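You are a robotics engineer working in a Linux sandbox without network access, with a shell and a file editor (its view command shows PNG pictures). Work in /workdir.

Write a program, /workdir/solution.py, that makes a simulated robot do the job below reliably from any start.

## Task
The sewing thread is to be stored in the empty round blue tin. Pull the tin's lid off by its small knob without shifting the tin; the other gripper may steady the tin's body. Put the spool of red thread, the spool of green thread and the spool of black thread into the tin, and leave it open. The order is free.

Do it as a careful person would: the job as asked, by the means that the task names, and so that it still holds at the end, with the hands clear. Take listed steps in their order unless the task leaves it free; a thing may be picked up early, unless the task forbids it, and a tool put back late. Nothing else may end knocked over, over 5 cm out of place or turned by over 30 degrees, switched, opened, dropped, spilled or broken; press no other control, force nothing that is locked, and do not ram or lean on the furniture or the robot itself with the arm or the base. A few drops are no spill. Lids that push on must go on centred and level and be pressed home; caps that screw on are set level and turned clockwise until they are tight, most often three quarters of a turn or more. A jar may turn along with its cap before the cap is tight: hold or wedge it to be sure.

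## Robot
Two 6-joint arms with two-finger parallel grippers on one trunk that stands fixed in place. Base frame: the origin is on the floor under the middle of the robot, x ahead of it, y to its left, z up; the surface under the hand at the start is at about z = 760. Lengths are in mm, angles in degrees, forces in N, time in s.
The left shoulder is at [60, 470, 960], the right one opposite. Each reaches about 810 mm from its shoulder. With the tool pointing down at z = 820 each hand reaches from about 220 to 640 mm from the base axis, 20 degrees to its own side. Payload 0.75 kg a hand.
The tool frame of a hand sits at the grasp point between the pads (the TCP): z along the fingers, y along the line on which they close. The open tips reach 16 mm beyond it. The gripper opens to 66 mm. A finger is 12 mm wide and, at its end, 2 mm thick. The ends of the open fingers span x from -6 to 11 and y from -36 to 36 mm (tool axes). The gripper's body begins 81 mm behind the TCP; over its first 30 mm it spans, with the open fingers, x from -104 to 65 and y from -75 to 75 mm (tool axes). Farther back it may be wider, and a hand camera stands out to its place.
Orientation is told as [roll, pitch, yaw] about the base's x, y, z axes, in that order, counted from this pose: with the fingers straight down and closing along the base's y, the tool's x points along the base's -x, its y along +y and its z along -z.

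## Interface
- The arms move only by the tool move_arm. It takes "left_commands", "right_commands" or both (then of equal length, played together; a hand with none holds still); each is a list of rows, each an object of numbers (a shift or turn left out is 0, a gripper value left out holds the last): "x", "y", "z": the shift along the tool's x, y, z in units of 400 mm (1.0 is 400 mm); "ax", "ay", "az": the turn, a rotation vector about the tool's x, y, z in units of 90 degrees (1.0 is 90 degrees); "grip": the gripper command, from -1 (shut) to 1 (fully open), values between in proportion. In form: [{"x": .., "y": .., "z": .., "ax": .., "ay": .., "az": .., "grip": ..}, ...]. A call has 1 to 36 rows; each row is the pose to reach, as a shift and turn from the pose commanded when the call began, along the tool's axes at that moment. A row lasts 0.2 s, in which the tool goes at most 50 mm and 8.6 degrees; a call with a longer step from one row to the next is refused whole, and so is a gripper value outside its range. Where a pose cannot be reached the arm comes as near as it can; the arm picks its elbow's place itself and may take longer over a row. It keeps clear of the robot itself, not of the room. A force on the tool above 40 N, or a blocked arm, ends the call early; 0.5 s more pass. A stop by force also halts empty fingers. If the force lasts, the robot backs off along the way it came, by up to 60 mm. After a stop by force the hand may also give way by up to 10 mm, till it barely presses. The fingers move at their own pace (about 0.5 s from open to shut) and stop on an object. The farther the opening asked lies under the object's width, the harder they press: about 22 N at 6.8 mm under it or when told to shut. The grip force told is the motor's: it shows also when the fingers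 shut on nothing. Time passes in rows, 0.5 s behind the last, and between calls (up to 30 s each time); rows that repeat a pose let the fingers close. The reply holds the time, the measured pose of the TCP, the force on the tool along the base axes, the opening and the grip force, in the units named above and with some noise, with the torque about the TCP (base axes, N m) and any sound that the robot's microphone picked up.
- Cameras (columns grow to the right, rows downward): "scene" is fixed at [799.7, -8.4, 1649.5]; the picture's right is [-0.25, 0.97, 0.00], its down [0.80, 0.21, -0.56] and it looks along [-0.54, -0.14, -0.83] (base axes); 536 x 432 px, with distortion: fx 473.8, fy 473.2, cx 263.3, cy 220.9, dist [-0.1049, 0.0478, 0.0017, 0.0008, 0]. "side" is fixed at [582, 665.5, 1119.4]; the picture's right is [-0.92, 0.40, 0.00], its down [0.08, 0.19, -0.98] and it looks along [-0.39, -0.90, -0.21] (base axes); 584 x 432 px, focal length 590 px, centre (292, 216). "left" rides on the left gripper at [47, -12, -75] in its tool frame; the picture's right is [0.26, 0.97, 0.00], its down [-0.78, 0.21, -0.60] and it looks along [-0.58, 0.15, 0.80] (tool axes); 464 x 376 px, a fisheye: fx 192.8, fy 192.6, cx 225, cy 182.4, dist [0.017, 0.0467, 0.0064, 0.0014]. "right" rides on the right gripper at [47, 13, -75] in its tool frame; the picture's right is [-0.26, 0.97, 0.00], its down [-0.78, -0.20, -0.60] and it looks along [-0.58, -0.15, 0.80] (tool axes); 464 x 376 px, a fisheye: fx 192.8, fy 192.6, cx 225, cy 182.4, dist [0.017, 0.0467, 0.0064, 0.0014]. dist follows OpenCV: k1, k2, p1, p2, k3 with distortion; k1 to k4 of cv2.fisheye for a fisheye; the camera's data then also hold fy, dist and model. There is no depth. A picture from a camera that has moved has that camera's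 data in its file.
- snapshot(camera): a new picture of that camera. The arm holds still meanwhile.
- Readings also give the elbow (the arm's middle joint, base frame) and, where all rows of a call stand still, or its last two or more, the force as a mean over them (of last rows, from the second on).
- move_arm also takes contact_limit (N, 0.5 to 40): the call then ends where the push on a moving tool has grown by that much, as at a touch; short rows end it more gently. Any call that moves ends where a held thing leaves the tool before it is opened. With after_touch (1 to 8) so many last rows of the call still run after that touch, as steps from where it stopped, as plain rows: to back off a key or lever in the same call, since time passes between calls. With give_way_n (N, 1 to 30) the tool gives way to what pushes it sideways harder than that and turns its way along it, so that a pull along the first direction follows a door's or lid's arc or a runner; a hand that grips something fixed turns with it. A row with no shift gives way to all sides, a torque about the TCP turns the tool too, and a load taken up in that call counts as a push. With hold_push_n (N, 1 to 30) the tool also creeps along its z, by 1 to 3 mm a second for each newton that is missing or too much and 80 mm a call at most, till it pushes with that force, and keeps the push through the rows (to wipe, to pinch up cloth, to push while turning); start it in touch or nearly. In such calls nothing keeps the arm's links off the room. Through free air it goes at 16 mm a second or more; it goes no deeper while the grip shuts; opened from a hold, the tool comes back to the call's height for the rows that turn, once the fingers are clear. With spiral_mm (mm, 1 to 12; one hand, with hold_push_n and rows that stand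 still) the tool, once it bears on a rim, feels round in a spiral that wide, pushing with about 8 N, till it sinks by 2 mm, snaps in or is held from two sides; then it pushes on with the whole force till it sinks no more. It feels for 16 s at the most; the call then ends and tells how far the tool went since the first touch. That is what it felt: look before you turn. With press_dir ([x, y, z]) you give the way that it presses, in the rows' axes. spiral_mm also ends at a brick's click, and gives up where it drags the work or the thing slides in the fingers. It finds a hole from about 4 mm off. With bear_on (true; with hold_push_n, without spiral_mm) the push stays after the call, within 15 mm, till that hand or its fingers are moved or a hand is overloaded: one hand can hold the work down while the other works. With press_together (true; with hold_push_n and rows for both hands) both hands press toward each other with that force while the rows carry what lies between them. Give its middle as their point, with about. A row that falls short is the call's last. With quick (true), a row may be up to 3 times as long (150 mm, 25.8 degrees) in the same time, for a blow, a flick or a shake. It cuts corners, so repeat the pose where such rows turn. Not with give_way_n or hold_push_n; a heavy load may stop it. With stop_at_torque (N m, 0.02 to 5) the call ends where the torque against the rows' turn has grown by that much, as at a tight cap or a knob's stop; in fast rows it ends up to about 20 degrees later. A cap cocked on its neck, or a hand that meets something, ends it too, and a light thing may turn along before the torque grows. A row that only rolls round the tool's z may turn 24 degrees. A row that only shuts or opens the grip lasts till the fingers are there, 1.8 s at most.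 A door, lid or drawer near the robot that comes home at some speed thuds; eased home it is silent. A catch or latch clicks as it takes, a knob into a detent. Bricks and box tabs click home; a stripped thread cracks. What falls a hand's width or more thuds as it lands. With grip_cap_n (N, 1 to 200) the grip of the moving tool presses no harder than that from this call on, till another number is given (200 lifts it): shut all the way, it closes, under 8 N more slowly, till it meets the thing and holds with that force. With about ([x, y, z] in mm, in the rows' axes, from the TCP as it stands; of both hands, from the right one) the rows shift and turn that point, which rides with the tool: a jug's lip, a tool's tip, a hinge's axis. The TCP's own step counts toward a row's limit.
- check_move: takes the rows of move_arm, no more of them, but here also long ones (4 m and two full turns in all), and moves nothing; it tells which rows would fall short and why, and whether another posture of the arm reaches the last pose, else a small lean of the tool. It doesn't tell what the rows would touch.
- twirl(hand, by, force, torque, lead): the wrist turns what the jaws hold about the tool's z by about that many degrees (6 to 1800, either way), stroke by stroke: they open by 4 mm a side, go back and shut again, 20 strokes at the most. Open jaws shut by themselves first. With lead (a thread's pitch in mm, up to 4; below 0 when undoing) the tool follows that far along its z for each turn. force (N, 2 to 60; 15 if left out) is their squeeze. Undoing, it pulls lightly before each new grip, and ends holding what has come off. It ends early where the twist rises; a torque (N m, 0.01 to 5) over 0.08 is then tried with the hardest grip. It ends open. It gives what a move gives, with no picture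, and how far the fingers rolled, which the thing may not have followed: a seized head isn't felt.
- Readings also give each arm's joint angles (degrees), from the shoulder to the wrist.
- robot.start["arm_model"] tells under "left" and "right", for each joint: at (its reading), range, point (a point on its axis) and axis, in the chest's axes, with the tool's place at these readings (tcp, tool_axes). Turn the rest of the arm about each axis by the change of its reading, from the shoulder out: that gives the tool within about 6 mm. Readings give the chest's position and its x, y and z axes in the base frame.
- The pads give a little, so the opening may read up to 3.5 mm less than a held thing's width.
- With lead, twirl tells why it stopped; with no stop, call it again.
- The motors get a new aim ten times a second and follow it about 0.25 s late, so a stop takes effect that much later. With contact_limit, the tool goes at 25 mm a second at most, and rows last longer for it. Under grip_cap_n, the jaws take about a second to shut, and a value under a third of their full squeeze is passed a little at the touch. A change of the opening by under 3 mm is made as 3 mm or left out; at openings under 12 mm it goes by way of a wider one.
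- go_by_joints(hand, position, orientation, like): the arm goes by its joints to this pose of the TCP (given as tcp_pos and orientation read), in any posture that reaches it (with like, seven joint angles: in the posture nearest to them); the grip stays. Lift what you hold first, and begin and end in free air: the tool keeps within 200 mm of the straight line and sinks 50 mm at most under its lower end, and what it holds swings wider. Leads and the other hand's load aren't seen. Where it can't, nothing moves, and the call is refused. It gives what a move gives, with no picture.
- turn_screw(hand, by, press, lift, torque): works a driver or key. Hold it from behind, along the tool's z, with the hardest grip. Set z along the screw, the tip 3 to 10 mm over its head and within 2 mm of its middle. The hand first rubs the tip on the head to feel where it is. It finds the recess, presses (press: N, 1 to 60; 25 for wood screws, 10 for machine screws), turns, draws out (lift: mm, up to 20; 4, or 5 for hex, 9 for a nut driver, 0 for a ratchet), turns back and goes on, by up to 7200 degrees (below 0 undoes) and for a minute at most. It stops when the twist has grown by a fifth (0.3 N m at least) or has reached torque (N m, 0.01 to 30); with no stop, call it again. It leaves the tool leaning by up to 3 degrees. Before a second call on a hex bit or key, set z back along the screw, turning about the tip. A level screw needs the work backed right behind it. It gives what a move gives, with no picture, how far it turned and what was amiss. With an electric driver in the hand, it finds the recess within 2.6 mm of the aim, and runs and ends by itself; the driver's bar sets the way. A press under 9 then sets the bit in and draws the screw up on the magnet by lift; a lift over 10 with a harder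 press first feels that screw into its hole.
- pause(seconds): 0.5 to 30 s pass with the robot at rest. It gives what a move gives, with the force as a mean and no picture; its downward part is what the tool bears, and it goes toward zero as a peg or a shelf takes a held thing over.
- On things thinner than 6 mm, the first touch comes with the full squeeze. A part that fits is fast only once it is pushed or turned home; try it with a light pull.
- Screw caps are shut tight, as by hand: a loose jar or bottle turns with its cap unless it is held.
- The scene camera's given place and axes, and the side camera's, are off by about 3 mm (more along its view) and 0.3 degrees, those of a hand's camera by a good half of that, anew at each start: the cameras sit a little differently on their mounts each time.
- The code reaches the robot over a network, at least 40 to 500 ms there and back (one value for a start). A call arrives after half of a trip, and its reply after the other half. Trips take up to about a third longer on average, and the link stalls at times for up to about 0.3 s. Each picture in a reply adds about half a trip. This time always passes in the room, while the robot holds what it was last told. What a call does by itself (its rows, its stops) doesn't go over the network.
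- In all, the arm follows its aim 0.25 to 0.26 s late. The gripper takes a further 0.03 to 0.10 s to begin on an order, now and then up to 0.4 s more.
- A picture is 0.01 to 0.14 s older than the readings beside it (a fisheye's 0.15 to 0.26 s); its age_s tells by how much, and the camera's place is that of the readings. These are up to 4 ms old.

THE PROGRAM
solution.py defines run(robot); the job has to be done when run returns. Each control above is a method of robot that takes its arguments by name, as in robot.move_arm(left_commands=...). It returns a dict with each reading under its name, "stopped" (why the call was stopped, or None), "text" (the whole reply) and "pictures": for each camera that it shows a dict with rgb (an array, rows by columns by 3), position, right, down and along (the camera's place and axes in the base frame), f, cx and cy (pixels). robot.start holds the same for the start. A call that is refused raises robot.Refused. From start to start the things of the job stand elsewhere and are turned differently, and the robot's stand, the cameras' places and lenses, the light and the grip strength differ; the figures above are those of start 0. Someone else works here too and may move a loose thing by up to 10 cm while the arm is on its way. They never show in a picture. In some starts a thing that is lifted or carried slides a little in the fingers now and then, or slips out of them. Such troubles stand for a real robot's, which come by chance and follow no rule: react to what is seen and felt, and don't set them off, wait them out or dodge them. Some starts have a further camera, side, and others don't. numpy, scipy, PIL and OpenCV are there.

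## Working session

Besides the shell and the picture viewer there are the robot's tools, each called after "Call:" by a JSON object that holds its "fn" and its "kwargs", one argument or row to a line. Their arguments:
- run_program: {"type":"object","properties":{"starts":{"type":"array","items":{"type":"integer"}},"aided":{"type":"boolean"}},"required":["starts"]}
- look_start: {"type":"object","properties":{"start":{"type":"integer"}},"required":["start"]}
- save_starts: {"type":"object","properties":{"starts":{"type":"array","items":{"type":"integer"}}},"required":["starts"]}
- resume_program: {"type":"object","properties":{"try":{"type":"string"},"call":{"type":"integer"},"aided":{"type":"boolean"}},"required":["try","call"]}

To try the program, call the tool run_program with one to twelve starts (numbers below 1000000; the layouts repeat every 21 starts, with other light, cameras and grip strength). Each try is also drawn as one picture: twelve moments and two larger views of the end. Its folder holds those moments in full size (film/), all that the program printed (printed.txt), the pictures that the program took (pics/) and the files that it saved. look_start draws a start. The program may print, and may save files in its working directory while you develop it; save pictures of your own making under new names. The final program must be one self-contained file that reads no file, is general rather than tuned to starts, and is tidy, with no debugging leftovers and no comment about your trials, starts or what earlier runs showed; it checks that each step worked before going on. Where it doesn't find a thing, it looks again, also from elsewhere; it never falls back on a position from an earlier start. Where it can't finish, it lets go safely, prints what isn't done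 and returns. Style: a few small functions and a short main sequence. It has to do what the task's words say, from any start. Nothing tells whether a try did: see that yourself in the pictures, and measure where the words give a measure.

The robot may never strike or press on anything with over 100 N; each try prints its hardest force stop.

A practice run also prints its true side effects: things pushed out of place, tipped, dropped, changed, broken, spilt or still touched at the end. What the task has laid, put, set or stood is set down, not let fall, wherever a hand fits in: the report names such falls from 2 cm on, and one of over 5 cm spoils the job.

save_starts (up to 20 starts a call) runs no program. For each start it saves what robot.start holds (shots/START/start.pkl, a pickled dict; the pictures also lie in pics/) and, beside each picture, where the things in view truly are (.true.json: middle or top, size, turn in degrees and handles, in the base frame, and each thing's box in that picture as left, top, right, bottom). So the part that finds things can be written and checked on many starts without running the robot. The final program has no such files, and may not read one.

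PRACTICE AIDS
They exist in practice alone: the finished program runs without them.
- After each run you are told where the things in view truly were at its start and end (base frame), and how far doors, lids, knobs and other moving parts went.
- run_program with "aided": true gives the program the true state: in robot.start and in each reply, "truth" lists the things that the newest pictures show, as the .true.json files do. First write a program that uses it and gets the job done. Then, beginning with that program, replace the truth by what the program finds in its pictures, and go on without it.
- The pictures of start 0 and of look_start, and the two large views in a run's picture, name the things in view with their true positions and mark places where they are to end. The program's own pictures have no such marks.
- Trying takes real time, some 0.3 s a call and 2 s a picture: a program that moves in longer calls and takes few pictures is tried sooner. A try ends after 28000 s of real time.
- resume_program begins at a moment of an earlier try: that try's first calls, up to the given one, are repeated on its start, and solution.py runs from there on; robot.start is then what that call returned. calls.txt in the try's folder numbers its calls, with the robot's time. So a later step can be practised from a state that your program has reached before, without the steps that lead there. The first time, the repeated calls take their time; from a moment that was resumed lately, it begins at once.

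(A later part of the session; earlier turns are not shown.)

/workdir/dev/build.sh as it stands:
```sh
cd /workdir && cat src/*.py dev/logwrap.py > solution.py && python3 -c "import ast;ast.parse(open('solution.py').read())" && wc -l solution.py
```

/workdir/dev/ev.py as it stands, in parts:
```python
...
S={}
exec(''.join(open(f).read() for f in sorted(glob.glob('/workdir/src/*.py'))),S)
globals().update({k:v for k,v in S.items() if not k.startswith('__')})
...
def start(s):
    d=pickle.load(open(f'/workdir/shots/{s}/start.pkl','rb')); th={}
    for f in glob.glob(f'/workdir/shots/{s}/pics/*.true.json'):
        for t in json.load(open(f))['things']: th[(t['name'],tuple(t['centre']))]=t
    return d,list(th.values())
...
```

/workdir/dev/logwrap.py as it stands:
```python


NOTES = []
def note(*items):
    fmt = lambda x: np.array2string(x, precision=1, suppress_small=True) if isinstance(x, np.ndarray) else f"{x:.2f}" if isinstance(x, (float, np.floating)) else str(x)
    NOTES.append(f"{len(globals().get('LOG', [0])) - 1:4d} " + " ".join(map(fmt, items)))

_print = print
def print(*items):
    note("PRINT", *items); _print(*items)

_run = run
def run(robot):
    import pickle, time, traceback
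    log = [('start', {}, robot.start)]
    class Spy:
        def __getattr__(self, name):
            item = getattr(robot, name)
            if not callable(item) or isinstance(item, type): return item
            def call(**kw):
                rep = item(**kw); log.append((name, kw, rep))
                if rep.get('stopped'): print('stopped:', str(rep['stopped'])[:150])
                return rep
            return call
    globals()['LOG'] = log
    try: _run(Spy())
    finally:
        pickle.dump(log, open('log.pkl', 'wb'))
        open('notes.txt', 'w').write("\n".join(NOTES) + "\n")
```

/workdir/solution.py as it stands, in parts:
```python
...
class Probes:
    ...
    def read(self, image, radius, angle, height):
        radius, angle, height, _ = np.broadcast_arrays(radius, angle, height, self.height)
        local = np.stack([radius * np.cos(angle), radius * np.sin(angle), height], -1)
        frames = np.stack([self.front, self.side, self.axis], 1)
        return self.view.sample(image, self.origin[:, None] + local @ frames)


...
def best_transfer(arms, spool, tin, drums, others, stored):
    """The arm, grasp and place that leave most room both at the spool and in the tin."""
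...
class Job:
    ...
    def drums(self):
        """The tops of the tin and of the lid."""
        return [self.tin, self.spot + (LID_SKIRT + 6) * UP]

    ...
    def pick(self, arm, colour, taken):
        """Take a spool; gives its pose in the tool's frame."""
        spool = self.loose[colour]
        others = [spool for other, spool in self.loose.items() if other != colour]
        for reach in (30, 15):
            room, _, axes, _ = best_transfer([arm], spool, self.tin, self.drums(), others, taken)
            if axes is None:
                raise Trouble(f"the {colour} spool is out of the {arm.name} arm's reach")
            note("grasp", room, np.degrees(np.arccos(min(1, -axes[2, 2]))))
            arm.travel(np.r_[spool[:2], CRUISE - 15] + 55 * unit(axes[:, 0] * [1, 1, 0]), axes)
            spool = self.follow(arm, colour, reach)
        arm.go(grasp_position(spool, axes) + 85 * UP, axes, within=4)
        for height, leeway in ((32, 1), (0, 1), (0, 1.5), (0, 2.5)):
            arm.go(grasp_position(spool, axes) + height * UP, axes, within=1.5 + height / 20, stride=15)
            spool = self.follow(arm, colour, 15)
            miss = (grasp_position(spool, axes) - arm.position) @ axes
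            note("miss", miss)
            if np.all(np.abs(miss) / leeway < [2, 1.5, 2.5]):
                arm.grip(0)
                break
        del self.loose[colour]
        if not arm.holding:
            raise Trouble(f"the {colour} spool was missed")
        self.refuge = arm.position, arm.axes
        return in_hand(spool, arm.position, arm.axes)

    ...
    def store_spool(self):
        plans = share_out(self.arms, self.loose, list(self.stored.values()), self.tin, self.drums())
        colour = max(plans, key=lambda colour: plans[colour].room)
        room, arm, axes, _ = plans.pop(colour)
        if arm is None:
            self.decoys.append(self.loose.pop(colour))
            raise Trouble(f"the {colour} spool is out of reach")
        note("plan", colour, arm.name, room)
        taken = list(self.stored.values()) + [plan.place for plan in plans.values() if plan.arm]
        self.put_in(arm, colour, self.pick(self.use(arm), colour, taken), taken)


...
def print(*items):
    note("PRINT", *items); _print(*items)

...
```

```bash
cd /workdir; cp -r src dev/src_018; cat > dev/build_final.py <<'E'
import glob, re, ast
text = "".join(open(p).read() for p in sorted(glob.glob('/workdir/src/*.py')))
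lines = [l for l in text.split("\n") if not re.match(r"\s*note\(", l)]
text = "\n".join(lines).rstrip() + "\n"
for old, new in [
    ("            room, _, axes, _ = best_transfer([arm], spool, self.tin, self.drums(), others, taken)\n",
     "            axes = best_transfer([arm], spool, self.tin, self.drums(), others, taken).axes\n"),
    ("        room, arm, axes, _ = plans.pop(colour)\n", "        arm = plans.pop(colour).arm\n"),
]:
    assert old in text, old
    text = text.replace(old, new)
tree = ast.parse(text)
open('/workdir/solution.py', 'w').write(text)
# unused locals / globals
for f in ast.walk(tree):
    if isinstance(f, ast.FunctionDef):
        stores = {n.id for n in ast.walk(f) if isinstance(n, ast.Name) and isinstance(n.ctx, ast.Store)}
        args = {a.arg for a in f.args.args}
        loads = {n.id for n in ast.walk(f) if isinstance(n, ast.Name) and isinstance(n.ctx, ast.Load)}
        un = (stores | args) - loads - {"_", "self"}
        if un: print("unused in", f.name, un)
words = re.findall(r"\w+", text)
from collections import Counter
c = Counter(words)
for n in ast.walk(tree):
    if isinstance(n, (ast.FunctionDef, ast.ClassDef)) and c[n.name] < 2: print("unused def", n.name)
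for n in tree.body:
    if isinstance(n, ast.Assign):
        for t in ast.walk(n.targets[0]):
            if isinstance(t, ast.Name) and c[t.id] < 2: print("unused const", t.id)
    if isinstance(n, (ast.Import, ast.ImportFrom)):
        for a in n.names:
            if c[a.asname or a.name] < 2: print("unused import", a.name)
print(len(text.split("\n")), "lines; longest", max(map(len, text.split("\n"))), "note" in c)
E
python3 dev/build_final.py; grep -n -i "truth\|open(\|pickle\|note\|print" solution.py
```

```text
941 lines; longest 135 False
577:    return gap_to(apart(points, spool) - footprint(spool), points[..., 2] - spool[2] - rest_height(spool))
580:def footprint(spool):
637:                rooms += [spool_gap(points, other), apart(middles, other) - footprint(spool) - footprint(other)]
938:            print("Trouble:", trouble)
940:    print("Not done: " + ", ".join(undone) if undone else "The three spools are in the open tin.")
```

Call:
{"fn": "run_program", "kwargs": {
  "starts": [1000,1001,1002,1003,1004,1005,1006,1007,1008,1009,1010,1011]
}}

```text
start 1000: the program ran to its end; ended at 459 s after 271 calls; force stops 0; side effects: none; picture: runs/019_start1000/film.png
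truly, at the start (base frame, mm): trimmings tin middle [450.0, -100.0, 802.0], turned 90.0 degrees; thread spool middle [325.0, 146.0, 781.0], turned -175.0 degrees; thread spool middle [509.0, -241.0, 781.0], turned -59.0 degrees; thread spool middle [514.0, -301.0, 781.0], turned 120.0 degrees; lid middle [450.0, -100.0, 848.0], turned 90.0 degrees
truly, at the end (base frame, mm): trimmings tin middle [449.0, -100.0, 802.0], turned 90.0 degrees; thread spool middle [441.0, -39.0, 785.0], turned -136.0 degrees; thread spool middle [421.0, -118.0, 785.0], turned -113.0 degrees; thread spool middle [487.0, -64.0, 785.0], turned 152.0 degrees; lid middle [426.0, -491.0, 777.0], turned 91.0 degrees; glue gun plug middle [430.0, 612.0, 774.0], turned 90.0 degrees; outlet switch middle [350.0, 612.0, 765.0], turned to 12.0 degrees (shut -12.0, open 12.0); bead bowl middle [650.0, -500.0, 783.0], turned 90.0 degrees; lid middle [765.0, -470.0, 844.0], turned 90.0 degrees; ornament stand middle [672.0, -680.0, 864.0], turned 90.0 degrees; bead jar middle [765.0, -470.0, 804.0], turned 90.0 degrees
truly, parts that move: outlet switch turns from -12 (shut) to 12 (open) degrees: 12 at the start, 12 to 12 on the way, 12 at the end
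Trouble: the black spool is not where it was
The three spools are in the open tin.

start 1001: the program ran to its end; ended at 337 s after 232 calls; force stops 0; side effects: none; picture: runs/019_start1001/film.png
truly, at the start (base frame, mm): trimmings tin middle [450.0, -100.0, 802.0], turned 90.0 degrees; thread spool middle [476.0, 57.0, 781.0], turned 49.0 degrees; thread spool middle [372.0, -312.0, 781.0], turned 127.0 degrees; thread spool middle [515.0, -288.0, 781.0], turned -88.0 degrees; lid middle [450.0, -100.0, 848.0], turned 90.0 degrees
truly, at the end (base frame, mm): trimmings tin middle [450.0, -100.0, 802.0], turned 90.0 degrees; thread spool middle [439.0, -90.0, 785.0], turned 48.0 degrees; thread spool middle [491.0, -76.0, 785.0], turned 131.0 degrees; thread spool middle [455.0, -133.0, 785.0], turned -6.0 degrees; lid middle [457.0, -509.0, 777.0], turned 87.0 degrees; glue gun plug middle [430.0, 612.0, 774.0], turned 90.0 degrees; outlet switch middle [350.0, 612.0, 765.0], turned to 12.0 degrees (shut -12.0, open 12.0); bead bowl middle [650.0, -500.0, 783.0], turned 90.0 degrees; lid middle [765.0, -470.0, 844.0], turned 90.0 degrees; ornament stand middle [672.0, -680.0, 864.0], turned 90.0 degrees
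truly, parts that move: outlet switch turns from -12 (shut) to 12 (open) degrees: 12 at the start, 12 to 12 on the way, 12 at the end
The three spools are in the open tin.

start 1002: the program ran to its end; ended at 346 s after 240 calls; force stops 2, the hardest at 40 N; side effects: none; picture: runs/019_start1002/film.png
truly, at the start (base frame, mm): trimmings tin middle [450.0, -100.0, 802.0], turned 90.0 degrees; thread spool middle [488.0, 78.0, 781.0], turned 152.0 degrees; thread spool middle [402.0, -324.0, 781.0], turned -174.0 degrees; thread spool middle [464.0, -376.0, 781.0], turned -143.0 degrees; lid middle [450.0, -100.0, 848.0], turned 90.0 degrees
truly, at the end (base frame, mm): trimmings tin middle [450.0, -100.0, 802.0], turned 90.0 degrees; thread spool middle [438.0, -93.0, 785.0], turned 139.0 degrees; thread spool middle [440.0, -133.0, 785.0], turned -126.0 degrees; thread spool middle [490.0, -70.0, 785.0], turned -180.0 degrees; lid middle [415.0, -584.0, 777.0], turned 90.0 degrees; glue gun plug middle [430.0, 612.0, 774.0], turned 90.0 degrees; outlet switch middle [350.0, 612.0, 765.0], turned to 12.0 degrees (shut -12.0, open 12.0); bead bowl middle [650.0, -500.0, 783.0], turned 90.0 degrees; lid middle [765.0, -470.0, 844.0], turned 90.0 degrees; ornament stand middle [672.0, -680.0, 864.0], turned 90.0 degrees; bead jar middle [765.0, -470.0, 804.0], turned 90.0 degrees
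truly, parts that move: outlet switch turns from -12 (shut) to 12 (open) degrees: 12 at the start, 12 to 12 on the way, 12 at the end
Trouble: the green spool is not where it was
Trouble: the left arm is blocked
The three spools are in the open tin.

start 1003: the program ran to its end; ended at 306 s after 221 calls; force stops 0; side effects: none; picture: runs/019_start1003/film.png
truly, at the start (base frame, mm): trimmings tin middle [450.0, 0.0, 802.0], turned 90.0 degrees; thread spool middle [432.0, 155.0, 781.0], turned 61.0 degrees; thread spool middle [389.0, -151.0, 781.0], turned -154.0 degrees; thread spool middle [542.0, -187.0, 781.0], turned 154.0 degrees; lid middle [450.0, 0.0, 848.0], turned 90.0 degrees
truly, at the end (base frame, mm): trimmings tin middle [450.0, 0.0, 802.0], turned 90.0 degrees; thread spool middle [431.0, 31.0, 785.0], turned 66.0 degrees; thread spool middle [429.0, -19.0, 785.0], turned -149.0 degrees; thread spool middle [503.0, 37.0, 785.0], turned 159.0 degrees; lid middle [427.0, 374.0, 777.0], turned 90.0 degrees; glue gun plug middle [430.0, 712.0, 774.0], turned 90.0 degrees; outlet switch middle [350.0, 712.0, 765.0], turned to 12.0 degrees (shut -12.0, open 12.0); bead bowl middle [650.0, -400.0, 783.0], turned 90.0 degrees; ornament stand middle [673.0, -580.0, 864.0], turned 90.0 degrees; lid middle [765.0, -370.0, 844.0], turned 90.0 degrees
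truly, parts that move: outlet switch turns from -12 (shut) to 12 (open) degrees: 12 at the start, 12 to 12 on the way, 12 at the end
The three spools are in the open tin.

start 1004: the program ran to its end; ended at 341 s after 232 calls; force stops 0; side effects: none; picture: runs/019_start1004/film.png
truly, at the start (base frame, mm): trimmings tin middle [450.0, -100.0, 802.0], turned 90.0 degrees; thread spool middle [325.0, 45.0, 781.0], turned 130.0 degrees; thread spool middle [357.0, -314.0, 781.0], turned -44.0 degrees; thread spool middle [468.0, -249.0, 781.0], turned 177.0 degrees; lid middle [450.0, -100.0, 848.0], turned 90.0 degrees
truly, at the end (base frame, mm): trimmings tin middle [449.0, -99.0, 802.0], turned 90.0 degrees; thread spool middle [490.0, -64.0, 785.0], turned 111.0 degrees; thread spool middle [427.0, -128.0, 785.0], turned -28.0 degrees; thread spool middle [431.0, -78.0, 785.0], turned 147.0 degrees; lid middle [451.0, -502.0, 777.0], turned 90.0 degrees; glue gun plug middle [430.0, 612.0, 774.0], turned 90.0 degrees; outlet switch middle [350.0, 612.0, 765.0], turned to 12.0 degrees (shut -12.0, open 12.0); bead bowl middle [650.0, -500.0, 783.0], turned 90.0 degrees; lid middle [765.0, -470.0, 844.0], turned 90.0 degrees; ornament stand middle [672.0, -680.0, 864.0], turned 90.0 degrees
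truly, parts that move: outlet switch turns from -12 (shut) to 12 (open) degrees: 12 at the start, 12 to 12 on the way, 12 at the end
Trouble: the right hand lost its load
The three spools are in the open tin.

start 1005: the program ran to its end; ended at 308 s after 220 calls; force stops 0; side effects: none; picture: runs/019_start1005/film.png
truly, at the start (base frame, mm): trimmings tin middle [450.0, -100.0, 802.0], turned 90.0 degrees; thread spool middle [354.0, 195.0, 781.0], turned 76.0 degrees; thread spool middle [397.0, -277.0, 781.0], turned -102.0 degrees; thread spool middle [456.0, -264.0, 781.0], turned 88.0 degrees; lid middle [450.0, -100.0, 848.0], turned 90.0 degrees; pipe cleaner middle [703.0, -222.0, 763.0]; bead bowl middle [650.0, -500.0, 783.0], turned 90.0 degrees
truly, at the end (base frame, mm): trimmings tin middle [450.0, -101.0, 802.0], turned 90.0 degrees; thread spool middle [427.0, -86.0, 785.0], turned 114.0 degrees; thread spool middle [439.0, -134.0, 785.0], turned -59.0 degrees; thread spool middle [496.0, -63.0, 785.0], turned 94.0 degrees; lid middle [427.0, -467.0, 777.0], turned 89.0 degrees; bead bowl middle [650.0, -500.0, 783.0], turned 90.0 degrees; lid middle [765.0, -470.0, 844.0], turned 90.0 degrees; ornament stand middle [672.0, -680.0, 864.0], turned 90.0 degrees
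truly, parts that move: outlet switch turns from -12 (shut) to 12 (open) degrees: 12 at the start, 12 to 12 on the way, 12 at the end
The three spools are in the open tin.

start 1006: the program ran to its end; ended at 413 s after 284 calls; force stops 0; side effects: none; picture: runs/019_start1006/film.png
truly, at the start (base frame, mm): trimmings tin middle [450.0, 0.0, 802.0], turned 90.0 degrees; thread spool middle [467.0, 179.0, 781.0], turned -92.0 degrees; thread spool middle [335.0, -142.0, 781.0], turned -3.0 degrees; thread spool middle [506.0, -206.0, 781.0], turned 109.0 degrees; lid middle [450.0, 0.0, 848.0], turned 90.0 degrees
truly, at the end (base frame, mm): trimmings tin middle [450.0, 1.0, 802.0], turned 90.0 degrees; thread spool middle [427.0, 26.0, 785.0], turned -88.0 degrees; thread spool middle [427.0, -23.0, 785.0], turned -1.0 degrees; thread spool middle [495.0, 47.0, 785.0], turned 130.0 degrees; lid middle [425.0, -381.0, 777.0], turned 88.0 degrees; glue gun plug middle [430.0, 712.0, 774.0], turned 90.0 degrees; outlet switch middle [350.0, 712.0, 765.0], turned to 12.0 degrees (shut -12.0, open 12.0); bead bowl middle [650.0, -400.0, 783.0], turned 90.0 degrees; ornament stand middle [672.0, -580.0, 864.0], turned 90.0 degrees; lid middle [765.0, -370.0, 844.0], turned 90.0 degrees
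truly, parts that move: outlet switch turns from -12 (shut) to 12 (open) degrees: 12 at the start, 12 to 12 on the way, 12 at the end
The three spools are in the open tin.

start 1007: the program ran to its end; ended at 309 s after 227 calls; force stops 0; side effects: none; picture: runs/019_start1007/film.png
truly, at the start (base frame, mm): trimmings tin middle [450.0, -100.0, 802.0], turned 90.0 degrees; thread spool middle [440.0, 40.0, 781.0], turned -23.0 degrees; thread spool middle [424.0, -369.0, 781.0], turned 52.0 degrees; thread spool middle [423.0, -266.0, 781.0], turned 100.0 degrees; lid middle [450.0, -100.0, 848.0], turned 90.0 degrees
truly, at the end (base frame, mm): trimmings tin middle [450.0, -100.0, 802.0], turned 90.0 degrees; thread spool middle [491.0, -96.0, 785.0], turned 26.0 degrees; thread spool middle [425.0, -125.0, 785.0], turned 79.0 degrees; thread spool middle [447.0, -52.0, 785.0], turned 138.0 degrees; lid middle [445.0, -588.0, 777.0], turned 91.0 degrees; bead bowl middle [650.0, -500.0, 783.0], turned 90.0 degrees; lid middle [765.0, -470.0, 844.0], turned 90.0 degrees; ornament stand middle [672.0, -680.0, 864.0], turned 90.0 degrees
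truly, parts that move: outlet switch turns from -12 (shut) to 12 (open) degrees: 12 at the start, 12 to 12 on the way, 12 at the end
The three spools are in the open tin.

start 1008: the program ran to its end; ended at 387 s after 232 calls; force stops 0; side effects: none; picture: runs/019_start1008/film.png
truly, at the start (base frame, mm): trimmings tin middle [450.0, -100.0, 802.0], turned 90.0 degrees; thread spool middle [339.0, 92.0, 781.0], turned -31.0 degrees; thread spool middle [308.0, -123.0, 781.0], turned 179.0 degrees; thread spool middle [503.0, -361.0, 781.0], turned -118.0 degrees; lid middle [450.0, -100.0, 848.0], turned 90.0 degrees
truly, at the end (base frame, mm): trimmings tin middle [450.0, -100.0, 802.0], turned 90.0 degrees; thread spool middle [499.0, -66.0, 785.0], turned -52.0 degrees; thread spool middle [423.0, -127.0, 785.0], turned -152.0 degrees; thread spool middle [471.0, -111.0, 785.0], turned -89.0 degrees; lid middle [407.0, -542.0, 777.0], turned 90.0 degrees; glue gun plug middle [430.0, 612.0, 774.0], turned 90.0 degrees; outlet switch middle [350.0, 612.0, 765.0], turned to 12.0 degrees (shut -12.0, open 12.0); bead bowl middle [650.0, -500.0, 783.0], turned 90.0 degrees; lid middle [765.0, -470.0, 844.0], turned 90.0 degrees; ornament stand middle [672.0, -680.0, 864.0], turned 90.0 degrees; bead jar middle [765.0, -470.0, 804.0], turned 90.0 degrees
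truly, parts that move: outlet switch turns from -12 (shut) to 12 (open) degrees: 12 at the start, 12 to 12 on the way, 12 at the end
The three spools are in the open tin.

start 1009: the program ran to its end; ended at 311 s after 233 calls; force stops 0; side effects: none; picture: runs/019_start1009/film.png
truly, at the start (base frame, mm): trimmings tin middle [500.0, 50.0, 802.0], turned 90.0 degrees; thread spool middle [370.0, 168.0, 781.0], turned -135.0 degrees; thread spool middle [361.0, -177.0, 781.0], turned -26.0 degrees; thread spool middle [478.0, -167.0, 781.0], turned 137.0 degrees; lid middle [500.0, 50.0, 848.0], turned 90.0 degrees
truly, at the end (base frame, mm): trimmings tin middle [500.0, 50.0, 802.0], turned 90.0 degrees; thread spool middle [503.0, 89.0, 785.0], turned -176.0 degrees; thread spool middle [545.0, 18.0, 785.0], turned 10.0 degrees; thread spool middle [490.0, 36.0, 785.0], turned 149.0 degrees; lid middle [492.0, 444.0, 777.0], turned 88.0 degrees; outlet switch middle [400.0, 762.0, 765.0], turned to 12.0 degrees (shut -12.0, open 12.0); glue gun plug middle [480.0, 762.0, 774.0], turned 90.0 degrees; bead bowl middle [700.0, -350.0, 783.0], turned 90.0 degrees; ornament stand middle [722.0, -530.0, 864.0], turned 90.0 degrees
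truly, parts that move: outlet switch turns from -12 (shut) to 12 (open) degrees: 12 at the start, 12 to 12 on the way, 12 at the end
The three spools are in the open tin.

start 1010: the program ran to its end; ended at 331 s after 252 calls; force stops 0; side effects: none; picture: runs/019_start1010/film.png
truly, at the start (base frame, mm): trimmings tin middle [500.0, 50.0, 802.0], turned 90.0 degrees; thread spool middle [432.0, 191.0, 781.0], turned 53.0 degrees; thread spool middle [364.0, -143.0, 781.0], turned -67.0 degrees; thread spool middle [459.0, -193.0, 781.0], turned -138.0 degrees; lid middle [500.0, 50.0, 848.0], turned 90.0 degrees
truly, at the end (base frame, mm): trimmings tin middle [500.0, 51.0, 802.0], turned 90.0 degrees; thread spool middle [488.0, 83.0, 785.0], turned 24.0 degrees; thread spool middle [546.0, 36.0, 785.0], turned -18.0 degrees; thread spool middle [489.0, 40.0, 785.0], turned -103.0 degrees; lid middle [476.0, 413.0, 777.0], turned 92.0 degrees; bead bowl middle [700.0, -350.0, 783.0], turned 90.0 degrees; ornament stand middle [722.0, -530.0, 864.0], turned 90.0 degrees
truly, parts that move: outlet switch turns from -12 (shut) to 12 (open) degrees: 12 at the start, 12 to 12 on the way, 12 at the end
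Trouble: the green spool is not where it was
The three spools are in the open tin.

start 1011: the program ran to its end; ended at 329 s after 245 calls; force stops 0; side effects: none; picture: runs/019_start1011/film.png
truly, at the start (base frame, mm): trimmings tin middle [450.0, -100.0, 802.0], turned 90.0 degrees; thread spool middle [383.0, 97.0, 781.0], turned -107.0 degrees; thread spool middle [394.0, -312.0, 781.0], turned -132.0 degrees; thread spool middle [410.0, -257.0, 781.0], turned 83.0 degrees; lid middle [450.0, -100.0, 848.0], turned 90.0 degrees
truly, at the end (base frame, mm): trimmings tin middle [451.0, -101.0, 802.0], turned 90.0 degrees; thread spool middle [483.0, -51.0, 785.0], turned -108.0 degrees; thread spool middle [476.0, -106.0, 785.0], turned -98.0 degrees; thread spool middle [424.0, -118.0, 785.0], turned 51.0 degrees; lid middle [464.0, -507.0, 777.0], turned 92.0 degrees; glue gun plug middle [430.0, 612.0, 774.0], turned 90.0 degrees; outlet switch middle [350.0, 612.0, 765.0], turned to 12.0 degrees (shut -12.0, open 12.0); bead bowl middle [650.0, -500.0, 783.0], turned 90.0 degrees; lid middle [765.0, -470.0, 844.0], turned 90.0 degrees; ornament stand middle [673.0, -680.0, 864.0], turned 90.0 degrees
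truly, parts that move: outlet switch turns from -12 (shut) to 12 (open) degrees: 12 at the start, 12 to 12 on the way, 12 at the end
Trouble: the green spool is not where it was
The three spools are in the open tin.
```

View /workdir/runs/019_start1002/film.png

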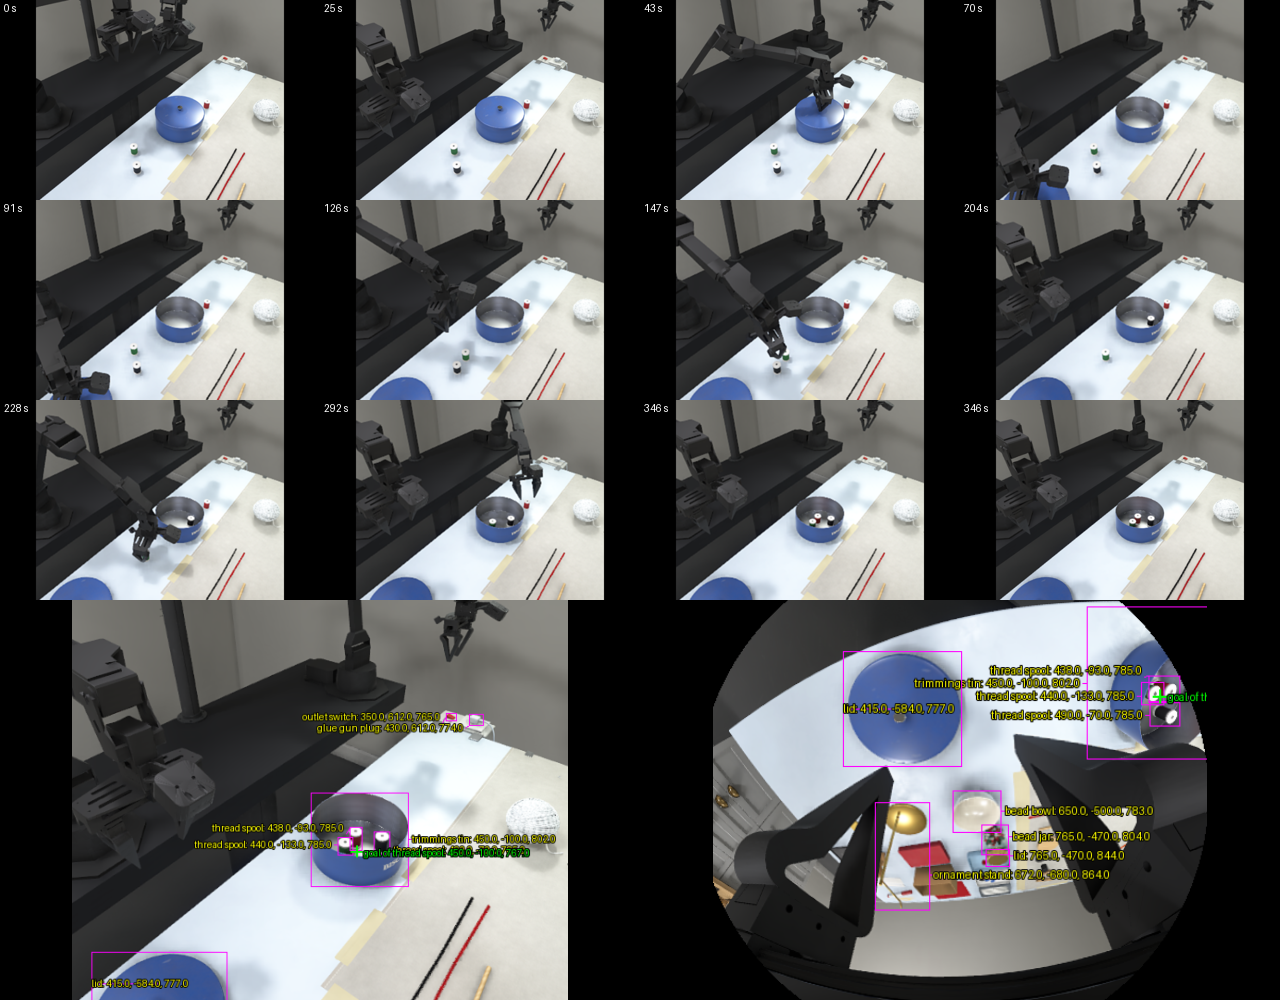

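```bash
cd /workdir/runs; ls 019_start1002 019_start1002/film; ls 019_start1002/pics | wc -l; head -c 1500 019_start1002/calls.txt; echo; grep -n -i "stop\|force" 019_start1002/calls.txt | cut -c1-400 | head; echo ----; grep -n -i "stop\|left the" 019_start1004/calls.txt | cut -c1-400 | head
```

```text
019_start1002:
calls.txt
film
film.png
pics
printed.txt
solution.py

019_start1002/film:
00_0s.png
01_25s.png
02_43s.png
03_70s.png
04_91s.png
05_126s.png
06_147s.png
07_204s.png
08_228s.png
09_292s.png
10_346s.png
11_346s.png
98
1 4.3 s move_arm
2 6.8 s move_arm
3 7.0 s snapshot
4 12.0 s move_arm
5 12.2 s snapshot
6 17.3 s move_arm
7 20.8 s move_arm
8 20.9 s snapshot
9 25.0 s move_arm
10 25.2 s snapshot
11 27.7 s move_arm
12 28.0 s snapshot
13 31.9 s move_arm
14 32.1 s snapshot
15 32.8 s snapshot
16 34.6 s move_arm
17 35.8 s move_arm
18 37.1 s move_arm
19 38.4 s move_arm
20 38.6 s snapshot
21 40.1 s move_arm
22 41.4 s move_arm
23 41.6 s snapshot
24 43.2 s move_arm
25 43.4 s snapshot
26 44.9 s move_arm
27 46.1 s move_arm
28 47.5 s move_arm
29 48.8 s move_arm
30 50.1 s move_arm
31 51.4 s move_arm
32 52.6 s move_arm
33 53.9 s move_arm
34 54.1 s snapshot
35 58.5 s move_arm
36 59.8 s move_arm
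37 61.1 s move_arm
38 62.4 s move_arm
39 63.7 s move_arm
40 65.1 s move_arm
41 66.4 s move_arm
42 67.8 s move_arm
43 69.1 s move_arm
44 70.4 s move_arm
45 71.7 s move_arm
46 73.0 s move_arm
47 74.2 s move_arm
48 75.5 s move_arm
49 76.8 s move_arm
50 78.1 s move_arm
51 79.4 s move_arm
52 80.7 s move_arm
53 82.0 s move_arm
54 83.2 s move_arm
55 84.5 s move_arm
56 85.8 s move_arm
57 87.1 s move_arm
58 88.4 s move_arm
59 89.9 s move_arm
60 91.2 s move_arm
61 92.5 s move_arm
62 93.8 s move_arm
63 95.1 s move_arm
64 96.4 s move_arm
65 97.7 s move_arm
66 99.0 s move_arm
67 100.1 s move_arm
68 102.6 s move_arm
69 102.8 s snapshot
70 111.6 s move_arm
71 112.9 s move_arm
72 113.1 s snapshot
73 115.5 s move_arm
74 116.8 s move_arm
75 117.0 s snapshot
76 118.5 s move_arm
77 119.8 s move_arm
78 121.2 s move_arm
79 122.5 s move_ar
----
```

```bash
cd /workdir; cp solution.py dev/final_019.py; sh dev/build.sh
```

```text
984 solution.py
```

Call:
{"fn": "run_program", "kwargs": {
  "starts": [1002,1004],
  "aided": true
}}

```text
start 1002: the program ran to its end; ended at 340 s after 234 calls; force stops 0; side effects: none; picture: runs/020_start1002/film.png
truly, at the start (base frame, mm): trimmings tin middle [450.0, -100.0, 802.0], turned 90.0 degrees; thread spool middle [488.0, 78.0, 781.0], turned 152.0 degrees; thread spool middle [402.0, -324.0, 781.0], turned -174.0 degrees; thread spool middle [464.0, -376.0, 781.0], turned -143.0 degrees; lid middle [450.0, -100.0, 848.0], turned 90.0 degrees
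truly, at the end (base frame, mm): trimmings tin middle [450.0, -101.0, 802.0], turned 90.0 degrees; thread spool middle [436.0, -83.0, 785.0], turned 135.0 degrees; thread spool middle [493.0, -78.0, 785.0], turned -170.0 degrees; thread spool middle [439.0, -134.0, 785.0], turned -83.0 degrees; lid middle [403.0, -577.0, 777.0], turned 89.0 degrees; glue gun plug middle [430.0, 612.0, 774.0], turned 90.0 degrees; outlet switch middle [350.0, 612.0, 765.0], turned to 12.0 degrees (shut -12.0, open 12.0); bead bowl middle [650.0, -500.0, 783.0], turned 90.0 degrees; lid middle [765.0, -470.0, 844.0], turned 90.0 degrees; ornament stand middle [672.0, -680.0, 864.0], turned 90.0 degrees; bead jar middle [765.0, -470.0, 804.0], turned 90.0 degrees
truly, parts that move: outlet switch turns from -12 (shut) to 12 (open) degrees: 12 at the start, 12 to 12 on the way, 12 at the end
The three spools are in the open tin.

start 1004: the program ran to its end; ended at 395 s after 257 calls; force stops 0; side effects: none; picture: runs/020_start1004/film.png
truly, at the start (base frame, mm): trimmings tin middle [450.0, -100.0, 802.0], turned 90.0 degrees; thread spool middle [325.0, 45.0, 781.0], turned 130.0 degrees; thread spool middle [357.0, -314.0, 781.0], turned -44.0 degrees; thread spool middle [468.0, -249.0, 781.0], turned 177.0 degrees; lid middle [450.0, -100.0, 848.0], turned 90.0 degrees
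truly, at the end (base frame, mm): trimmings tin middle [450.0, -101.0, 802.0], turned 90.0 degrees; thread spool middle [498.0, -55.0, 785.0], turned 111.0 degrees; thread spool middle [436.0, -133.0, 785.0], turned -14.0 degrees; thread spool middle [479.0, -99.0, 785.0], turned 131.0 degrees; lid middle [453.0, -504.0, 777.0], turned 90.0 degrees; glue gun plug middle [430.0, 612.0, 774.0], turned 90.0 degrees; outlet switch middle [350.0, 612.0, 765.0], turned to 12.0 degrees (shut -12.0, open 12.0); bead bowl middle [650.0, -500.0, 783.0], turned 90.0 degrees; lid middle [765.0, -470.0, 844.0], turned 90.0 degrees; ornament stand middle [672.0, -680.0, 864.0], turned 90.0 degrees
truly, parts that move: outlet switch turns from -12 (shut) to 12 (open) degrees: 12 at the start, 12 to 12 on the way, 12 at the end
Trouble: the red spool is not where it was
Trouble: the black spool is not where it was
The three spools are in the open tin.
```

```bash
cd /workdir/runs; sed -n 165,240p 019_start1002/calls.txt | paste - - - ; ls 019_start1002/pics | grep png | tr '\n' ' '; echo; echo; sed -n 20,100p 019_start1004/calls.txt | paste - - - -; ls 019_start1004/pics | grep png | tr '\n' ' '; cat 019_start1002/printed.txt
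```

```text
165 245.7 s move_arm	166 245.8 s snapshot	167 247.6 s move_arm
168 248.9 s move_arm	169 250.2 s move_arm	170 251.5 s move_arm
171 252.8 s move_arm	172 254.2 s move_arm	173 255.4 s move_arm
174 256.8 s move_arm	175 258.1 s move_arm	176 259.4 s move_arm
177 262.0 s move_arm	178 263.3 s move_arm	179 264.6 s move_arm
180 265.9 s move_arm	181 267.2 s move_arm	182 268.6 s move_arm
183 270.0 s move_arm	184 272.1 s move_arm	185 275.6 s move_arm
186 275.8 s snapshot	187 276.3 s snapshot	188 281.7 s move_arm
189 283.0 s move_arm	190 283.2 s snapshot	191 285.0 s move_arm
192 285.2 s snapshot	193 286.8 s move_arm	194 288.1 s move_arm
195 289.4 s move_arm	196 290.7 s move_arm	197 292.0 s move_arm
198 292.2 s snapshot	199 293.9 s move_arm	200 295.2 s move_arm
201 296.6 s move_arm	202 296.8 s snapshot	203 298.4 s move_arm
204 298.5 s snapshot	205 300.6 s move_arm	206 302.0 s move_arm
207 303.3 s move_arm	208 304.6 s move_arm	209 306.1 s move_arm
210 306.3 s snapshot	211 308.6 s move_arm	212 308.8 s snapshot
213 310.6 s move_arm	214 311.9 s move_arm	215 313.1 s move_arm
216 314.5 s move_arm	217 314.6 s snapshot	218 316.4 s move_arm
219 317.9 s move_arm	220 319.2 s move_arm	221 320.5 s move_arm
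222 321.8 s move_arm	223 323.1 s move_arm	224 324.4 s move_arm
225 325.8 s move_arm	226 327.1 s move_arm	227 328.4 s move_arm
228 329.6 s move_arm	229 330.9 s move_arm	230 332.2 s move_arm
231 333.5 s move_arm	232 334.5 s move_arm	233 335.8 s move_arm
234 337.1 s move_arm	235 338.4 s move_arm	236 339.6 s move_arm
237 340.9 s move_arm	238 345.6 s move_arm	239 345.8 s snapshot
240 346.3 s snapshot		
000_left.png 000_right.png 000_scene.png 000_side.png 004_scene.png 006_left.png 011_right.png 014_scene.png 016_right.png 019_right.png 020_right.png 026_right.png 029_right.png 032_scene.png 043_scene.png 087_scene.png 091_right.png 094_right.png 101_right.png 105_scene.png 106_scene.png 110_right.png 114_right.png 121_right.png 127_right.png 134_right.png 136_right.png 142_right.png 165_scene.png 166_scene.png 169_right.png 173_right.png 180_right.png 184_right.png 190_right.png 192_right.png 198_right.png 220_scene.png 221_scene.png 224_left.png 226_left.png 233_left.png 237_left.png 239_left.png 245_left.png 248_left.png 253_left.png 277_scene.png 278_scene.png 

20 38.7 s snapshot	21 40.2 s move_arm	22 41.5 s move_arm	23 41.7 s snapshot
24 43.2 s move_arm	25 44.5 s move_arm	26 45.8 s move_arm	27 47.1 s move_arm
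28 48.4 s move_arm	29 48.6 s snapshot	30 50.0 s move_arm	31 51.4 s move_arm
32 52.7 s move_arm	33 54.0 s move_arm	34 55.4 s move_arm	35 55.6 s snapshot
36 57.1 s move_arm	37 57.3 s snapshot	38 59.0 s move_arm	39 59.2 s snapshot
40 60.6 s move_arm	41 61.9 s move_arm	42 63.2 s move_arm	43 64.6 s move_arm
44 65.9 s move_arm	45 67.2 s move_arm	46 68.6 s move_arm	47 69.9 s move_arm
48 70.1 s snapshot	49 74.0 s move_arm	50 75.3 s move_arm	51 76.6 s move_arm
52 77.9 s move_arm	53 79.2 s move_arm	54 80.5 s move_arm	55 81.8 s move_arm
56 83.1 s move_arm	57 84.4 s move_arm	58 85.7 s move_arm	59 87.0 s move_arm
60 88.4 s move_arm	61 90.2 s move_arm	62 91.6 s move_arm	63 92.9 s move_arm
64 94.2 s move_arm	65 95.5 s move_arm	66 96.8 s move_arm	67 98.1 s move_arm
68 99.9 s move_arm	69 102.4 s move_arm	70 102.6 s snapshot	71 103.1 s snapshot
72 107.0 s move_arm	73 107.2 s snapshot	74 107.5 s snapshot	75 119.7 s move_arm
76 121.0 s move_arm	77 121.4 s snapshot	78 123.8 s move_arm	79 125.1 s move_arm
80 126.4 s move_arm	81 126.6 s snapshot	82 128.2 s move_arm	83 129.5 s move_arm
84 130.9 s move_arm	85 132.2 s move_arm	86 133.5 s move_arm	87 134.8 s move_arm
88 135.0 s snapshot	89 136.8 s move_arm	90 138.1 s move_arm	91 138.3 s snapshot
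92 140.1 s move_arm	93 141.5 s move_arm	94 142.8 s move_arm	95 144.1 s move_arm
96 145.7 s move_arm	97 145.8 s snapshot	98 149.3 s move_arm	99 149.5 s snapshot
100 151.2 s move_arm			
000_left.png 000_right.png 000_scene.png 000_side.png 004_scene.png 006_left.png 011_right.png 014_scene.png 016_right.png 019_right.png 020_right.png 026_right.png 029_right.png 037_right.png 044_right.png 046_right.png 049_scene.png 060_scene.png 088_scene.png 089_scene.png 091_right.png 092_scene.png 096_right.png 101_right.png 109_right.png 112_right.png 119_right.png 122_right.png 127_right.png 150_scene.png 151_scene.png 154_right.png 158_right.png 166_right.png 169_right.png 176_right.png 178_right.png 183_right.png 207_scene.png 208_scene.png 210_right.png 211_scene.png 214_right.png 216_right.png 223_right.png 226_right.png 233_right.png 235_right.png 240_right.png 263_scene.png 264_scene.png 266_right.png 267_scene.png Trouble: the green spool is not where it was
Trouble: the left arm is blocked
The three spools are in the open tin.
```

View /workdir/runs/019_start1004/film.png

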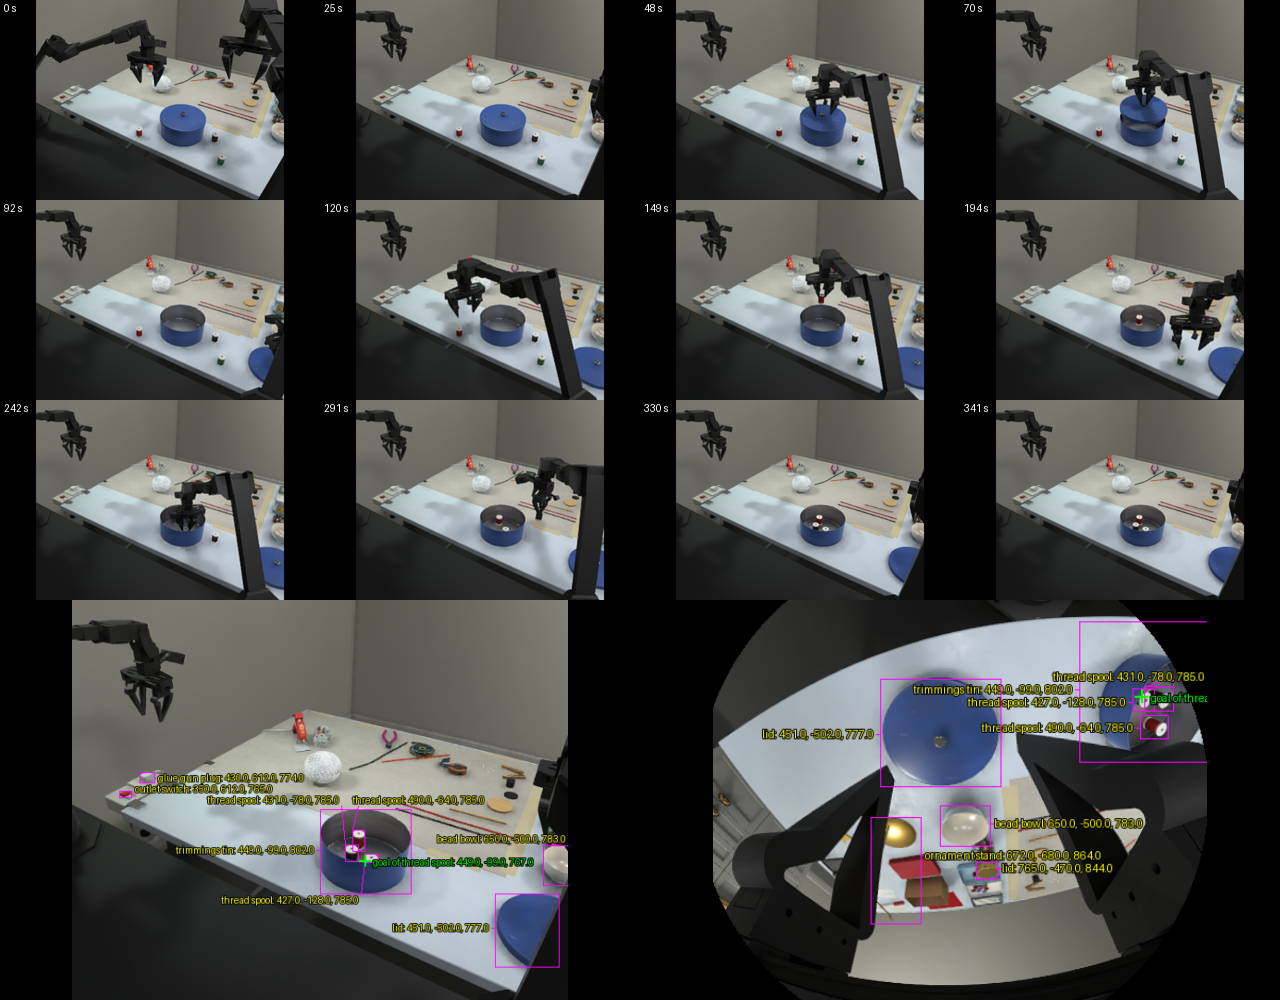

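```bash
cd /workdir; cat > solution.py <<'E'
def run(robot):
    print(robot.start.get("stopped"))
    print(robot.start["text"][:900])
E
```

```text
(no output)
```

Call:
{"fn": "resume_program", "kwargs": {
  "try": "019_start1002",
  "call": 232
}}

```text
start 1002: the program ran to its end; ended at 335 s after 0 calls; force stops 2, the hardest at 40 N; side effects: none; picture: runs/021_start1002/film.png
truly, at the start (base frame, mm): trimmings tin middle [450.0, -100.0, 802.0], turned 90.0 degrees; thread spool middle [488.0, 78.0, 781.0], turned 152.0 degrees; thread spool middle [402.0, -324.0, 781.0], turned -174.0 degrees; thread spool middle [464.0, -376.0, 781.0], turned -143.0 degrees; lid middle [450.0, -100.0, 848.0], turned 90.0 degrees
truly, at the end (base frame, mm): trimmings tin middle [450.0, -100.0, 802.0], turned 90.0 degrees; thread spool middle [438.0, -93.0, 785.0], turned 139.0 degrees; thread spool middle [440.0, -133.0, 785.0], turned -126.0 degrees; thread spool middle [490.0, -70.0, 785.0], turned -180.0 degrees; lid middle [415.0, -584.0, 777.0], turned 90.0 degrees; pipe cleaner middle [703.0, -222.0, 763.0]; pipe cleaner middle [732.0, -223.0, 763.0]; bead bowl middle [650.0, -500.0, 783.0], turned 90.0 degrees; coiling dowel middle [785.0, -270.0, 765.0], turned 94.0 degrees; yarn ball middle [729.0, 179.0, 806.0], turned 110.0 degrees; lid middle [765.0, -470.0, 844.0], turned 90.0 degrees; ornament stand middle [672.0, -680.0, 864.0], turned 90.0 degrees; yarn end middle [787.0, 152.0, 776.0]; bead jar middle [765.0, -470.0, 804.0], turned 90.0 degrees
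truly, parts that move: outlet switch turns from -12 (shut) to 12 (open) degrees: 12 at the start, 12 to 12 on the way, 12 at the end
stopped in row 2 (left hand): the force on the tool passed its limit at 40 N (the readings are from after the stop); the commanded pose is now the measured one
time: 334.5
left_tcp_pos: [433.0, -99.3, 846.6]
left_orientation: [6.2, -28.7, -58.3]
left_ft_force: [0.9, -2.8, 1.5]
left_wrist_torque: [0.35, 0.31, -0.01]
left_finger_gap: 40.6
left_finger_force: 0.1
left_joint angles: [58.6, 59.0, 0.0, 39.2, -7.9, 53.4, 5.0]
left_elbow: [209.9, 223.9, 1063.0]
right_tcp_pos: [390.7, -487.1, 1038.1]
right_orientation: [-2.8, -0.2, 0.2]
right_ft_force: [-0.2, -0.1, -0.6]
right_wrist_torque: [0.05, -0.3, -0.01]
right_finger_gap: 65.9
right_finger_force: 0.1
right_joint angles: [-1.3, -5.4, 0.0, 100.5, -2.8, 84.7, -1.3]
right_elbow: [91.2, -470.8, 1264.3]
left joints allow a turn about the tool's z of: [180.0, -170.0]
chest position: [0.0, -0.1, 960.1]
chest axes: [[1.0, 0.0, 0.0], [0.0, 1.0, 0.0], [0.0, 0.0, 1.0]]
stops so far: 2, the hardest at 40 N
stopped in row 2 (left hand): the force on the tool passed its limit at 40 N (the readings are from after
```

Call:
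{"fn": "resume_program", "kwargs": {
  "try": "019_start1004",
  "call": 60
}}

```text
start 1004: the program ran to its end; ended at 88 s after 0 calls; force stops 0; side effects: tin/cap is still touched; picture: runs/022_start1004/film.png
truly, at the start (base frame, mm): trimmings tin middle [450.0, -100.0, 802.0], turned 90.0 degrees; thread spool middle [325.0, 45.0, 781.0], turned 130.0 degrees; thread spool middle [357.0, -314.0, 781.0], turned -44.0 degrees; thread spool middle [468.0, -249.0, 781.0], turned 177.0 degrees; lid middle [450.0, -100.0, 848.0], turned 90.0 degrees
truly, at the end (base frame, mm): trimmings tin middle [449.0, -99.0, 802.0], turned 90.0 degrees; thread spool middle [325.0, 45.0, 781.0], turned 130.0 degrees; thread spool middle [357.0, -314.0, 781.0], turned -44.0 degrees; thread spool middle [468.0, -249.0, 781.0], turned 177.0 degrees; lid middle [450.0, -501.0, 791.0], turned 90.0 degrees; bead bowl middle [650.0, -500.0, 783.0], turned 90.0 degrees; glue gun plug middle [430.0, 612.0, 774.0], turned 90.0 degrees; ornament stand middle [672.0, -680.0, 864.0], turned 90.0 degrees; outlet switch middle [350.0, 612.0, 765.0], turned to 12.0 degrees (shut -12.0, open 12.0); bead jar middle [765.0, -470.0, 804.0], turned 90.0 degrees; lid middle [765.0, -470.0, 844.0], turned 90.0 degrees; pipe cleaner middle [703.0, -222.0, 763.0]; pipe cleaner middle [732.0, -223.0, 763.0]; coiling dowel middle [785.0, -270.0, 765.0], turned 94.0 degrees; gift box lid middle [820.0, -680.0, 769.0], turned 93.0 degrees; pom-pom tray middle [890.0, -495.0, 771.0], turned 90.0 degrees
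truly, parts that move: outlet switch turns from -12 (shut) to 12 (open) degrees: 12 at the start, 12 to 12 on the way, 12 at the end
None
time: 88.4
left_tcp_pos: [392.3, 472.0, 1024.5]
left_orientation: [1.8, 1.2, -0.3]
left_ft_force: [0.9, 0.2, 0.1]
left_wrist_torque: [-0.02, 0.0, 0.0]
left_finger_gap: 66.0
left_finger_force: 0.1
left_joint angles: [0.7, -3.9, 0.0, 101.4, -1.8, 83.8, 0.5]
left_elbow: [99.0, 470.1, 1263.0]
right_tcp_pos: [452.5, -499.1, 816.6]
right_orientation: [0.0, -1.2, 44.4]
right_ft_force: [2.7, -0.2, 5.5]
right_wrist_torque: [0.01, 0.49, 0.02]
right_finger_gap: 20.2
right_finger_force: 25.5
right_joint angles: [-4.7, 21.9, 0.0, 109.8, 1.2, 47.5, -50.0]
right_elbow: [227.0, -484.1, 1215.9]
right joints allow a turn about the tool's z of: [220.0, -120.0]
chest position: [0.1, -0.1, 959.9]
chest axes: [[1.0, 0.0, 0.0], [0.0, 1.0, 0.0], [0.0, 0.0, 1.0]]
```

Call:
{"fn": "resume_program", "kwargs": {
  "try": "019_start1004",
  "call": 61
}}

```text
start 1004: the program ran to its end; ended at 90 s after 0 calls; force stops 0; side effects: tin/cap is still touched; picture: runs/023_start1004/film.png
truly, at the start (base frame, mm): trimmings tin middle [450.0, -100.0, 802.0], turned 90.0 degrees; thread spool middle [325.0, 45.0, 781.0], turned 130.0 degrees; thread spool middle [357.0, -314.0, 781.0], turned -44.0 degrees; thread spool middle [468.0, -249.0, 781.0], turned 177.0 degrees; lid middle [450.0, -100.0, 848.0], turned 90.0 degrees
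truly, at the end (base frame, mm): trimmings tin middle [449.0, -99.0, 802.0], turned 90.0 degrees; thread spool middle [325.0, 45.0, 781.0], turned 130.0 degrees; thread spool middle [357.0, -314.0, 781.0], turned -44.0 degrees; thread spool middle [468.0, -249.0, 781.0], turned 177.0 degrees; lid middle [451.0, -502.0, 781.0], turned 90.0 degrees; bead bowl middle [650.0, -500.0, 783.0], turned 90.0 degrees; ornament stand middle [672.0, -680.0, 864.0], turned 90.0 degrees; glue gun plug middle [430.0, 612.0, 774.0], turned 90.0 degrees; outlet switch middle [350.0, 612.0, 765.0], turned to 12.0 degrees (shut -12.0, open 12.0); bead jar middle [765.0, -470.0, 804.0], turned 90.0 degrees; lid middle [765.0, -470.0, 844.0], turned 90.0 degrees; pipe cleaner middle [703.0, -222.0, 763.0]; pipe cleaner middle [732.0, -223.0, 763.0]; coiling dowel middle [785.0, -270.0, 765.0], turned 94.0 degrees; gift box lid middle [820.0, -680.0, 769.0], turned 93.0 degrees; pom-pom tray middle [890.0, -495.0, 771.0], turned 90.0 degrees
truly, parts that move: outlet switch turns from -12 (shut) to 12 (open) degrees: 12 at the start, 12 to 12 on the way, 12 at the end
None
time: 89.7
left_tcp_pos: [392.3, 472.0, 1024.5]
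left_orientation: [1.8, 1.2, -0.3]
left_ft_force: [0.9, 0.2, 0.1]
left_wrist_torque: [-0.02, 0.0, 0.0]
left_finger_gap: 66.0
left_finger_force: 0.1
left_joint angles: [0.7, -3.9, 0.0, 101.4, -1.8, 83.8, 0.5]
left_elbow: [99.0, 470.1, 1263.0]
right_tcp_pos: [452.6, -500.4, 807.0]
right_orientation: [-0.3, -1.0, 44.0]
right_ft_force: [3.7, -1.2, 5.5]
right_wrist_torque: [0.13, 0.48, -0.03]
right_finger_gap: 20.2
right_finger_force: 25.5
right_joint angles: [-4.7, 23.1, 0.0, 110.2, 0.7, 45.8, -49.2]
right_elbow: [232.0, -484.1, 1212.9]
right joints allow a turn about the tool's z of: [220.0, -120.0]
chest position: [0.1, -0.1, 959.9]
chest axes: [[1.0, 0.0, 0.0], [0.0, 1.0, 0.0], [0.0, 0.0, 1.0]]
```

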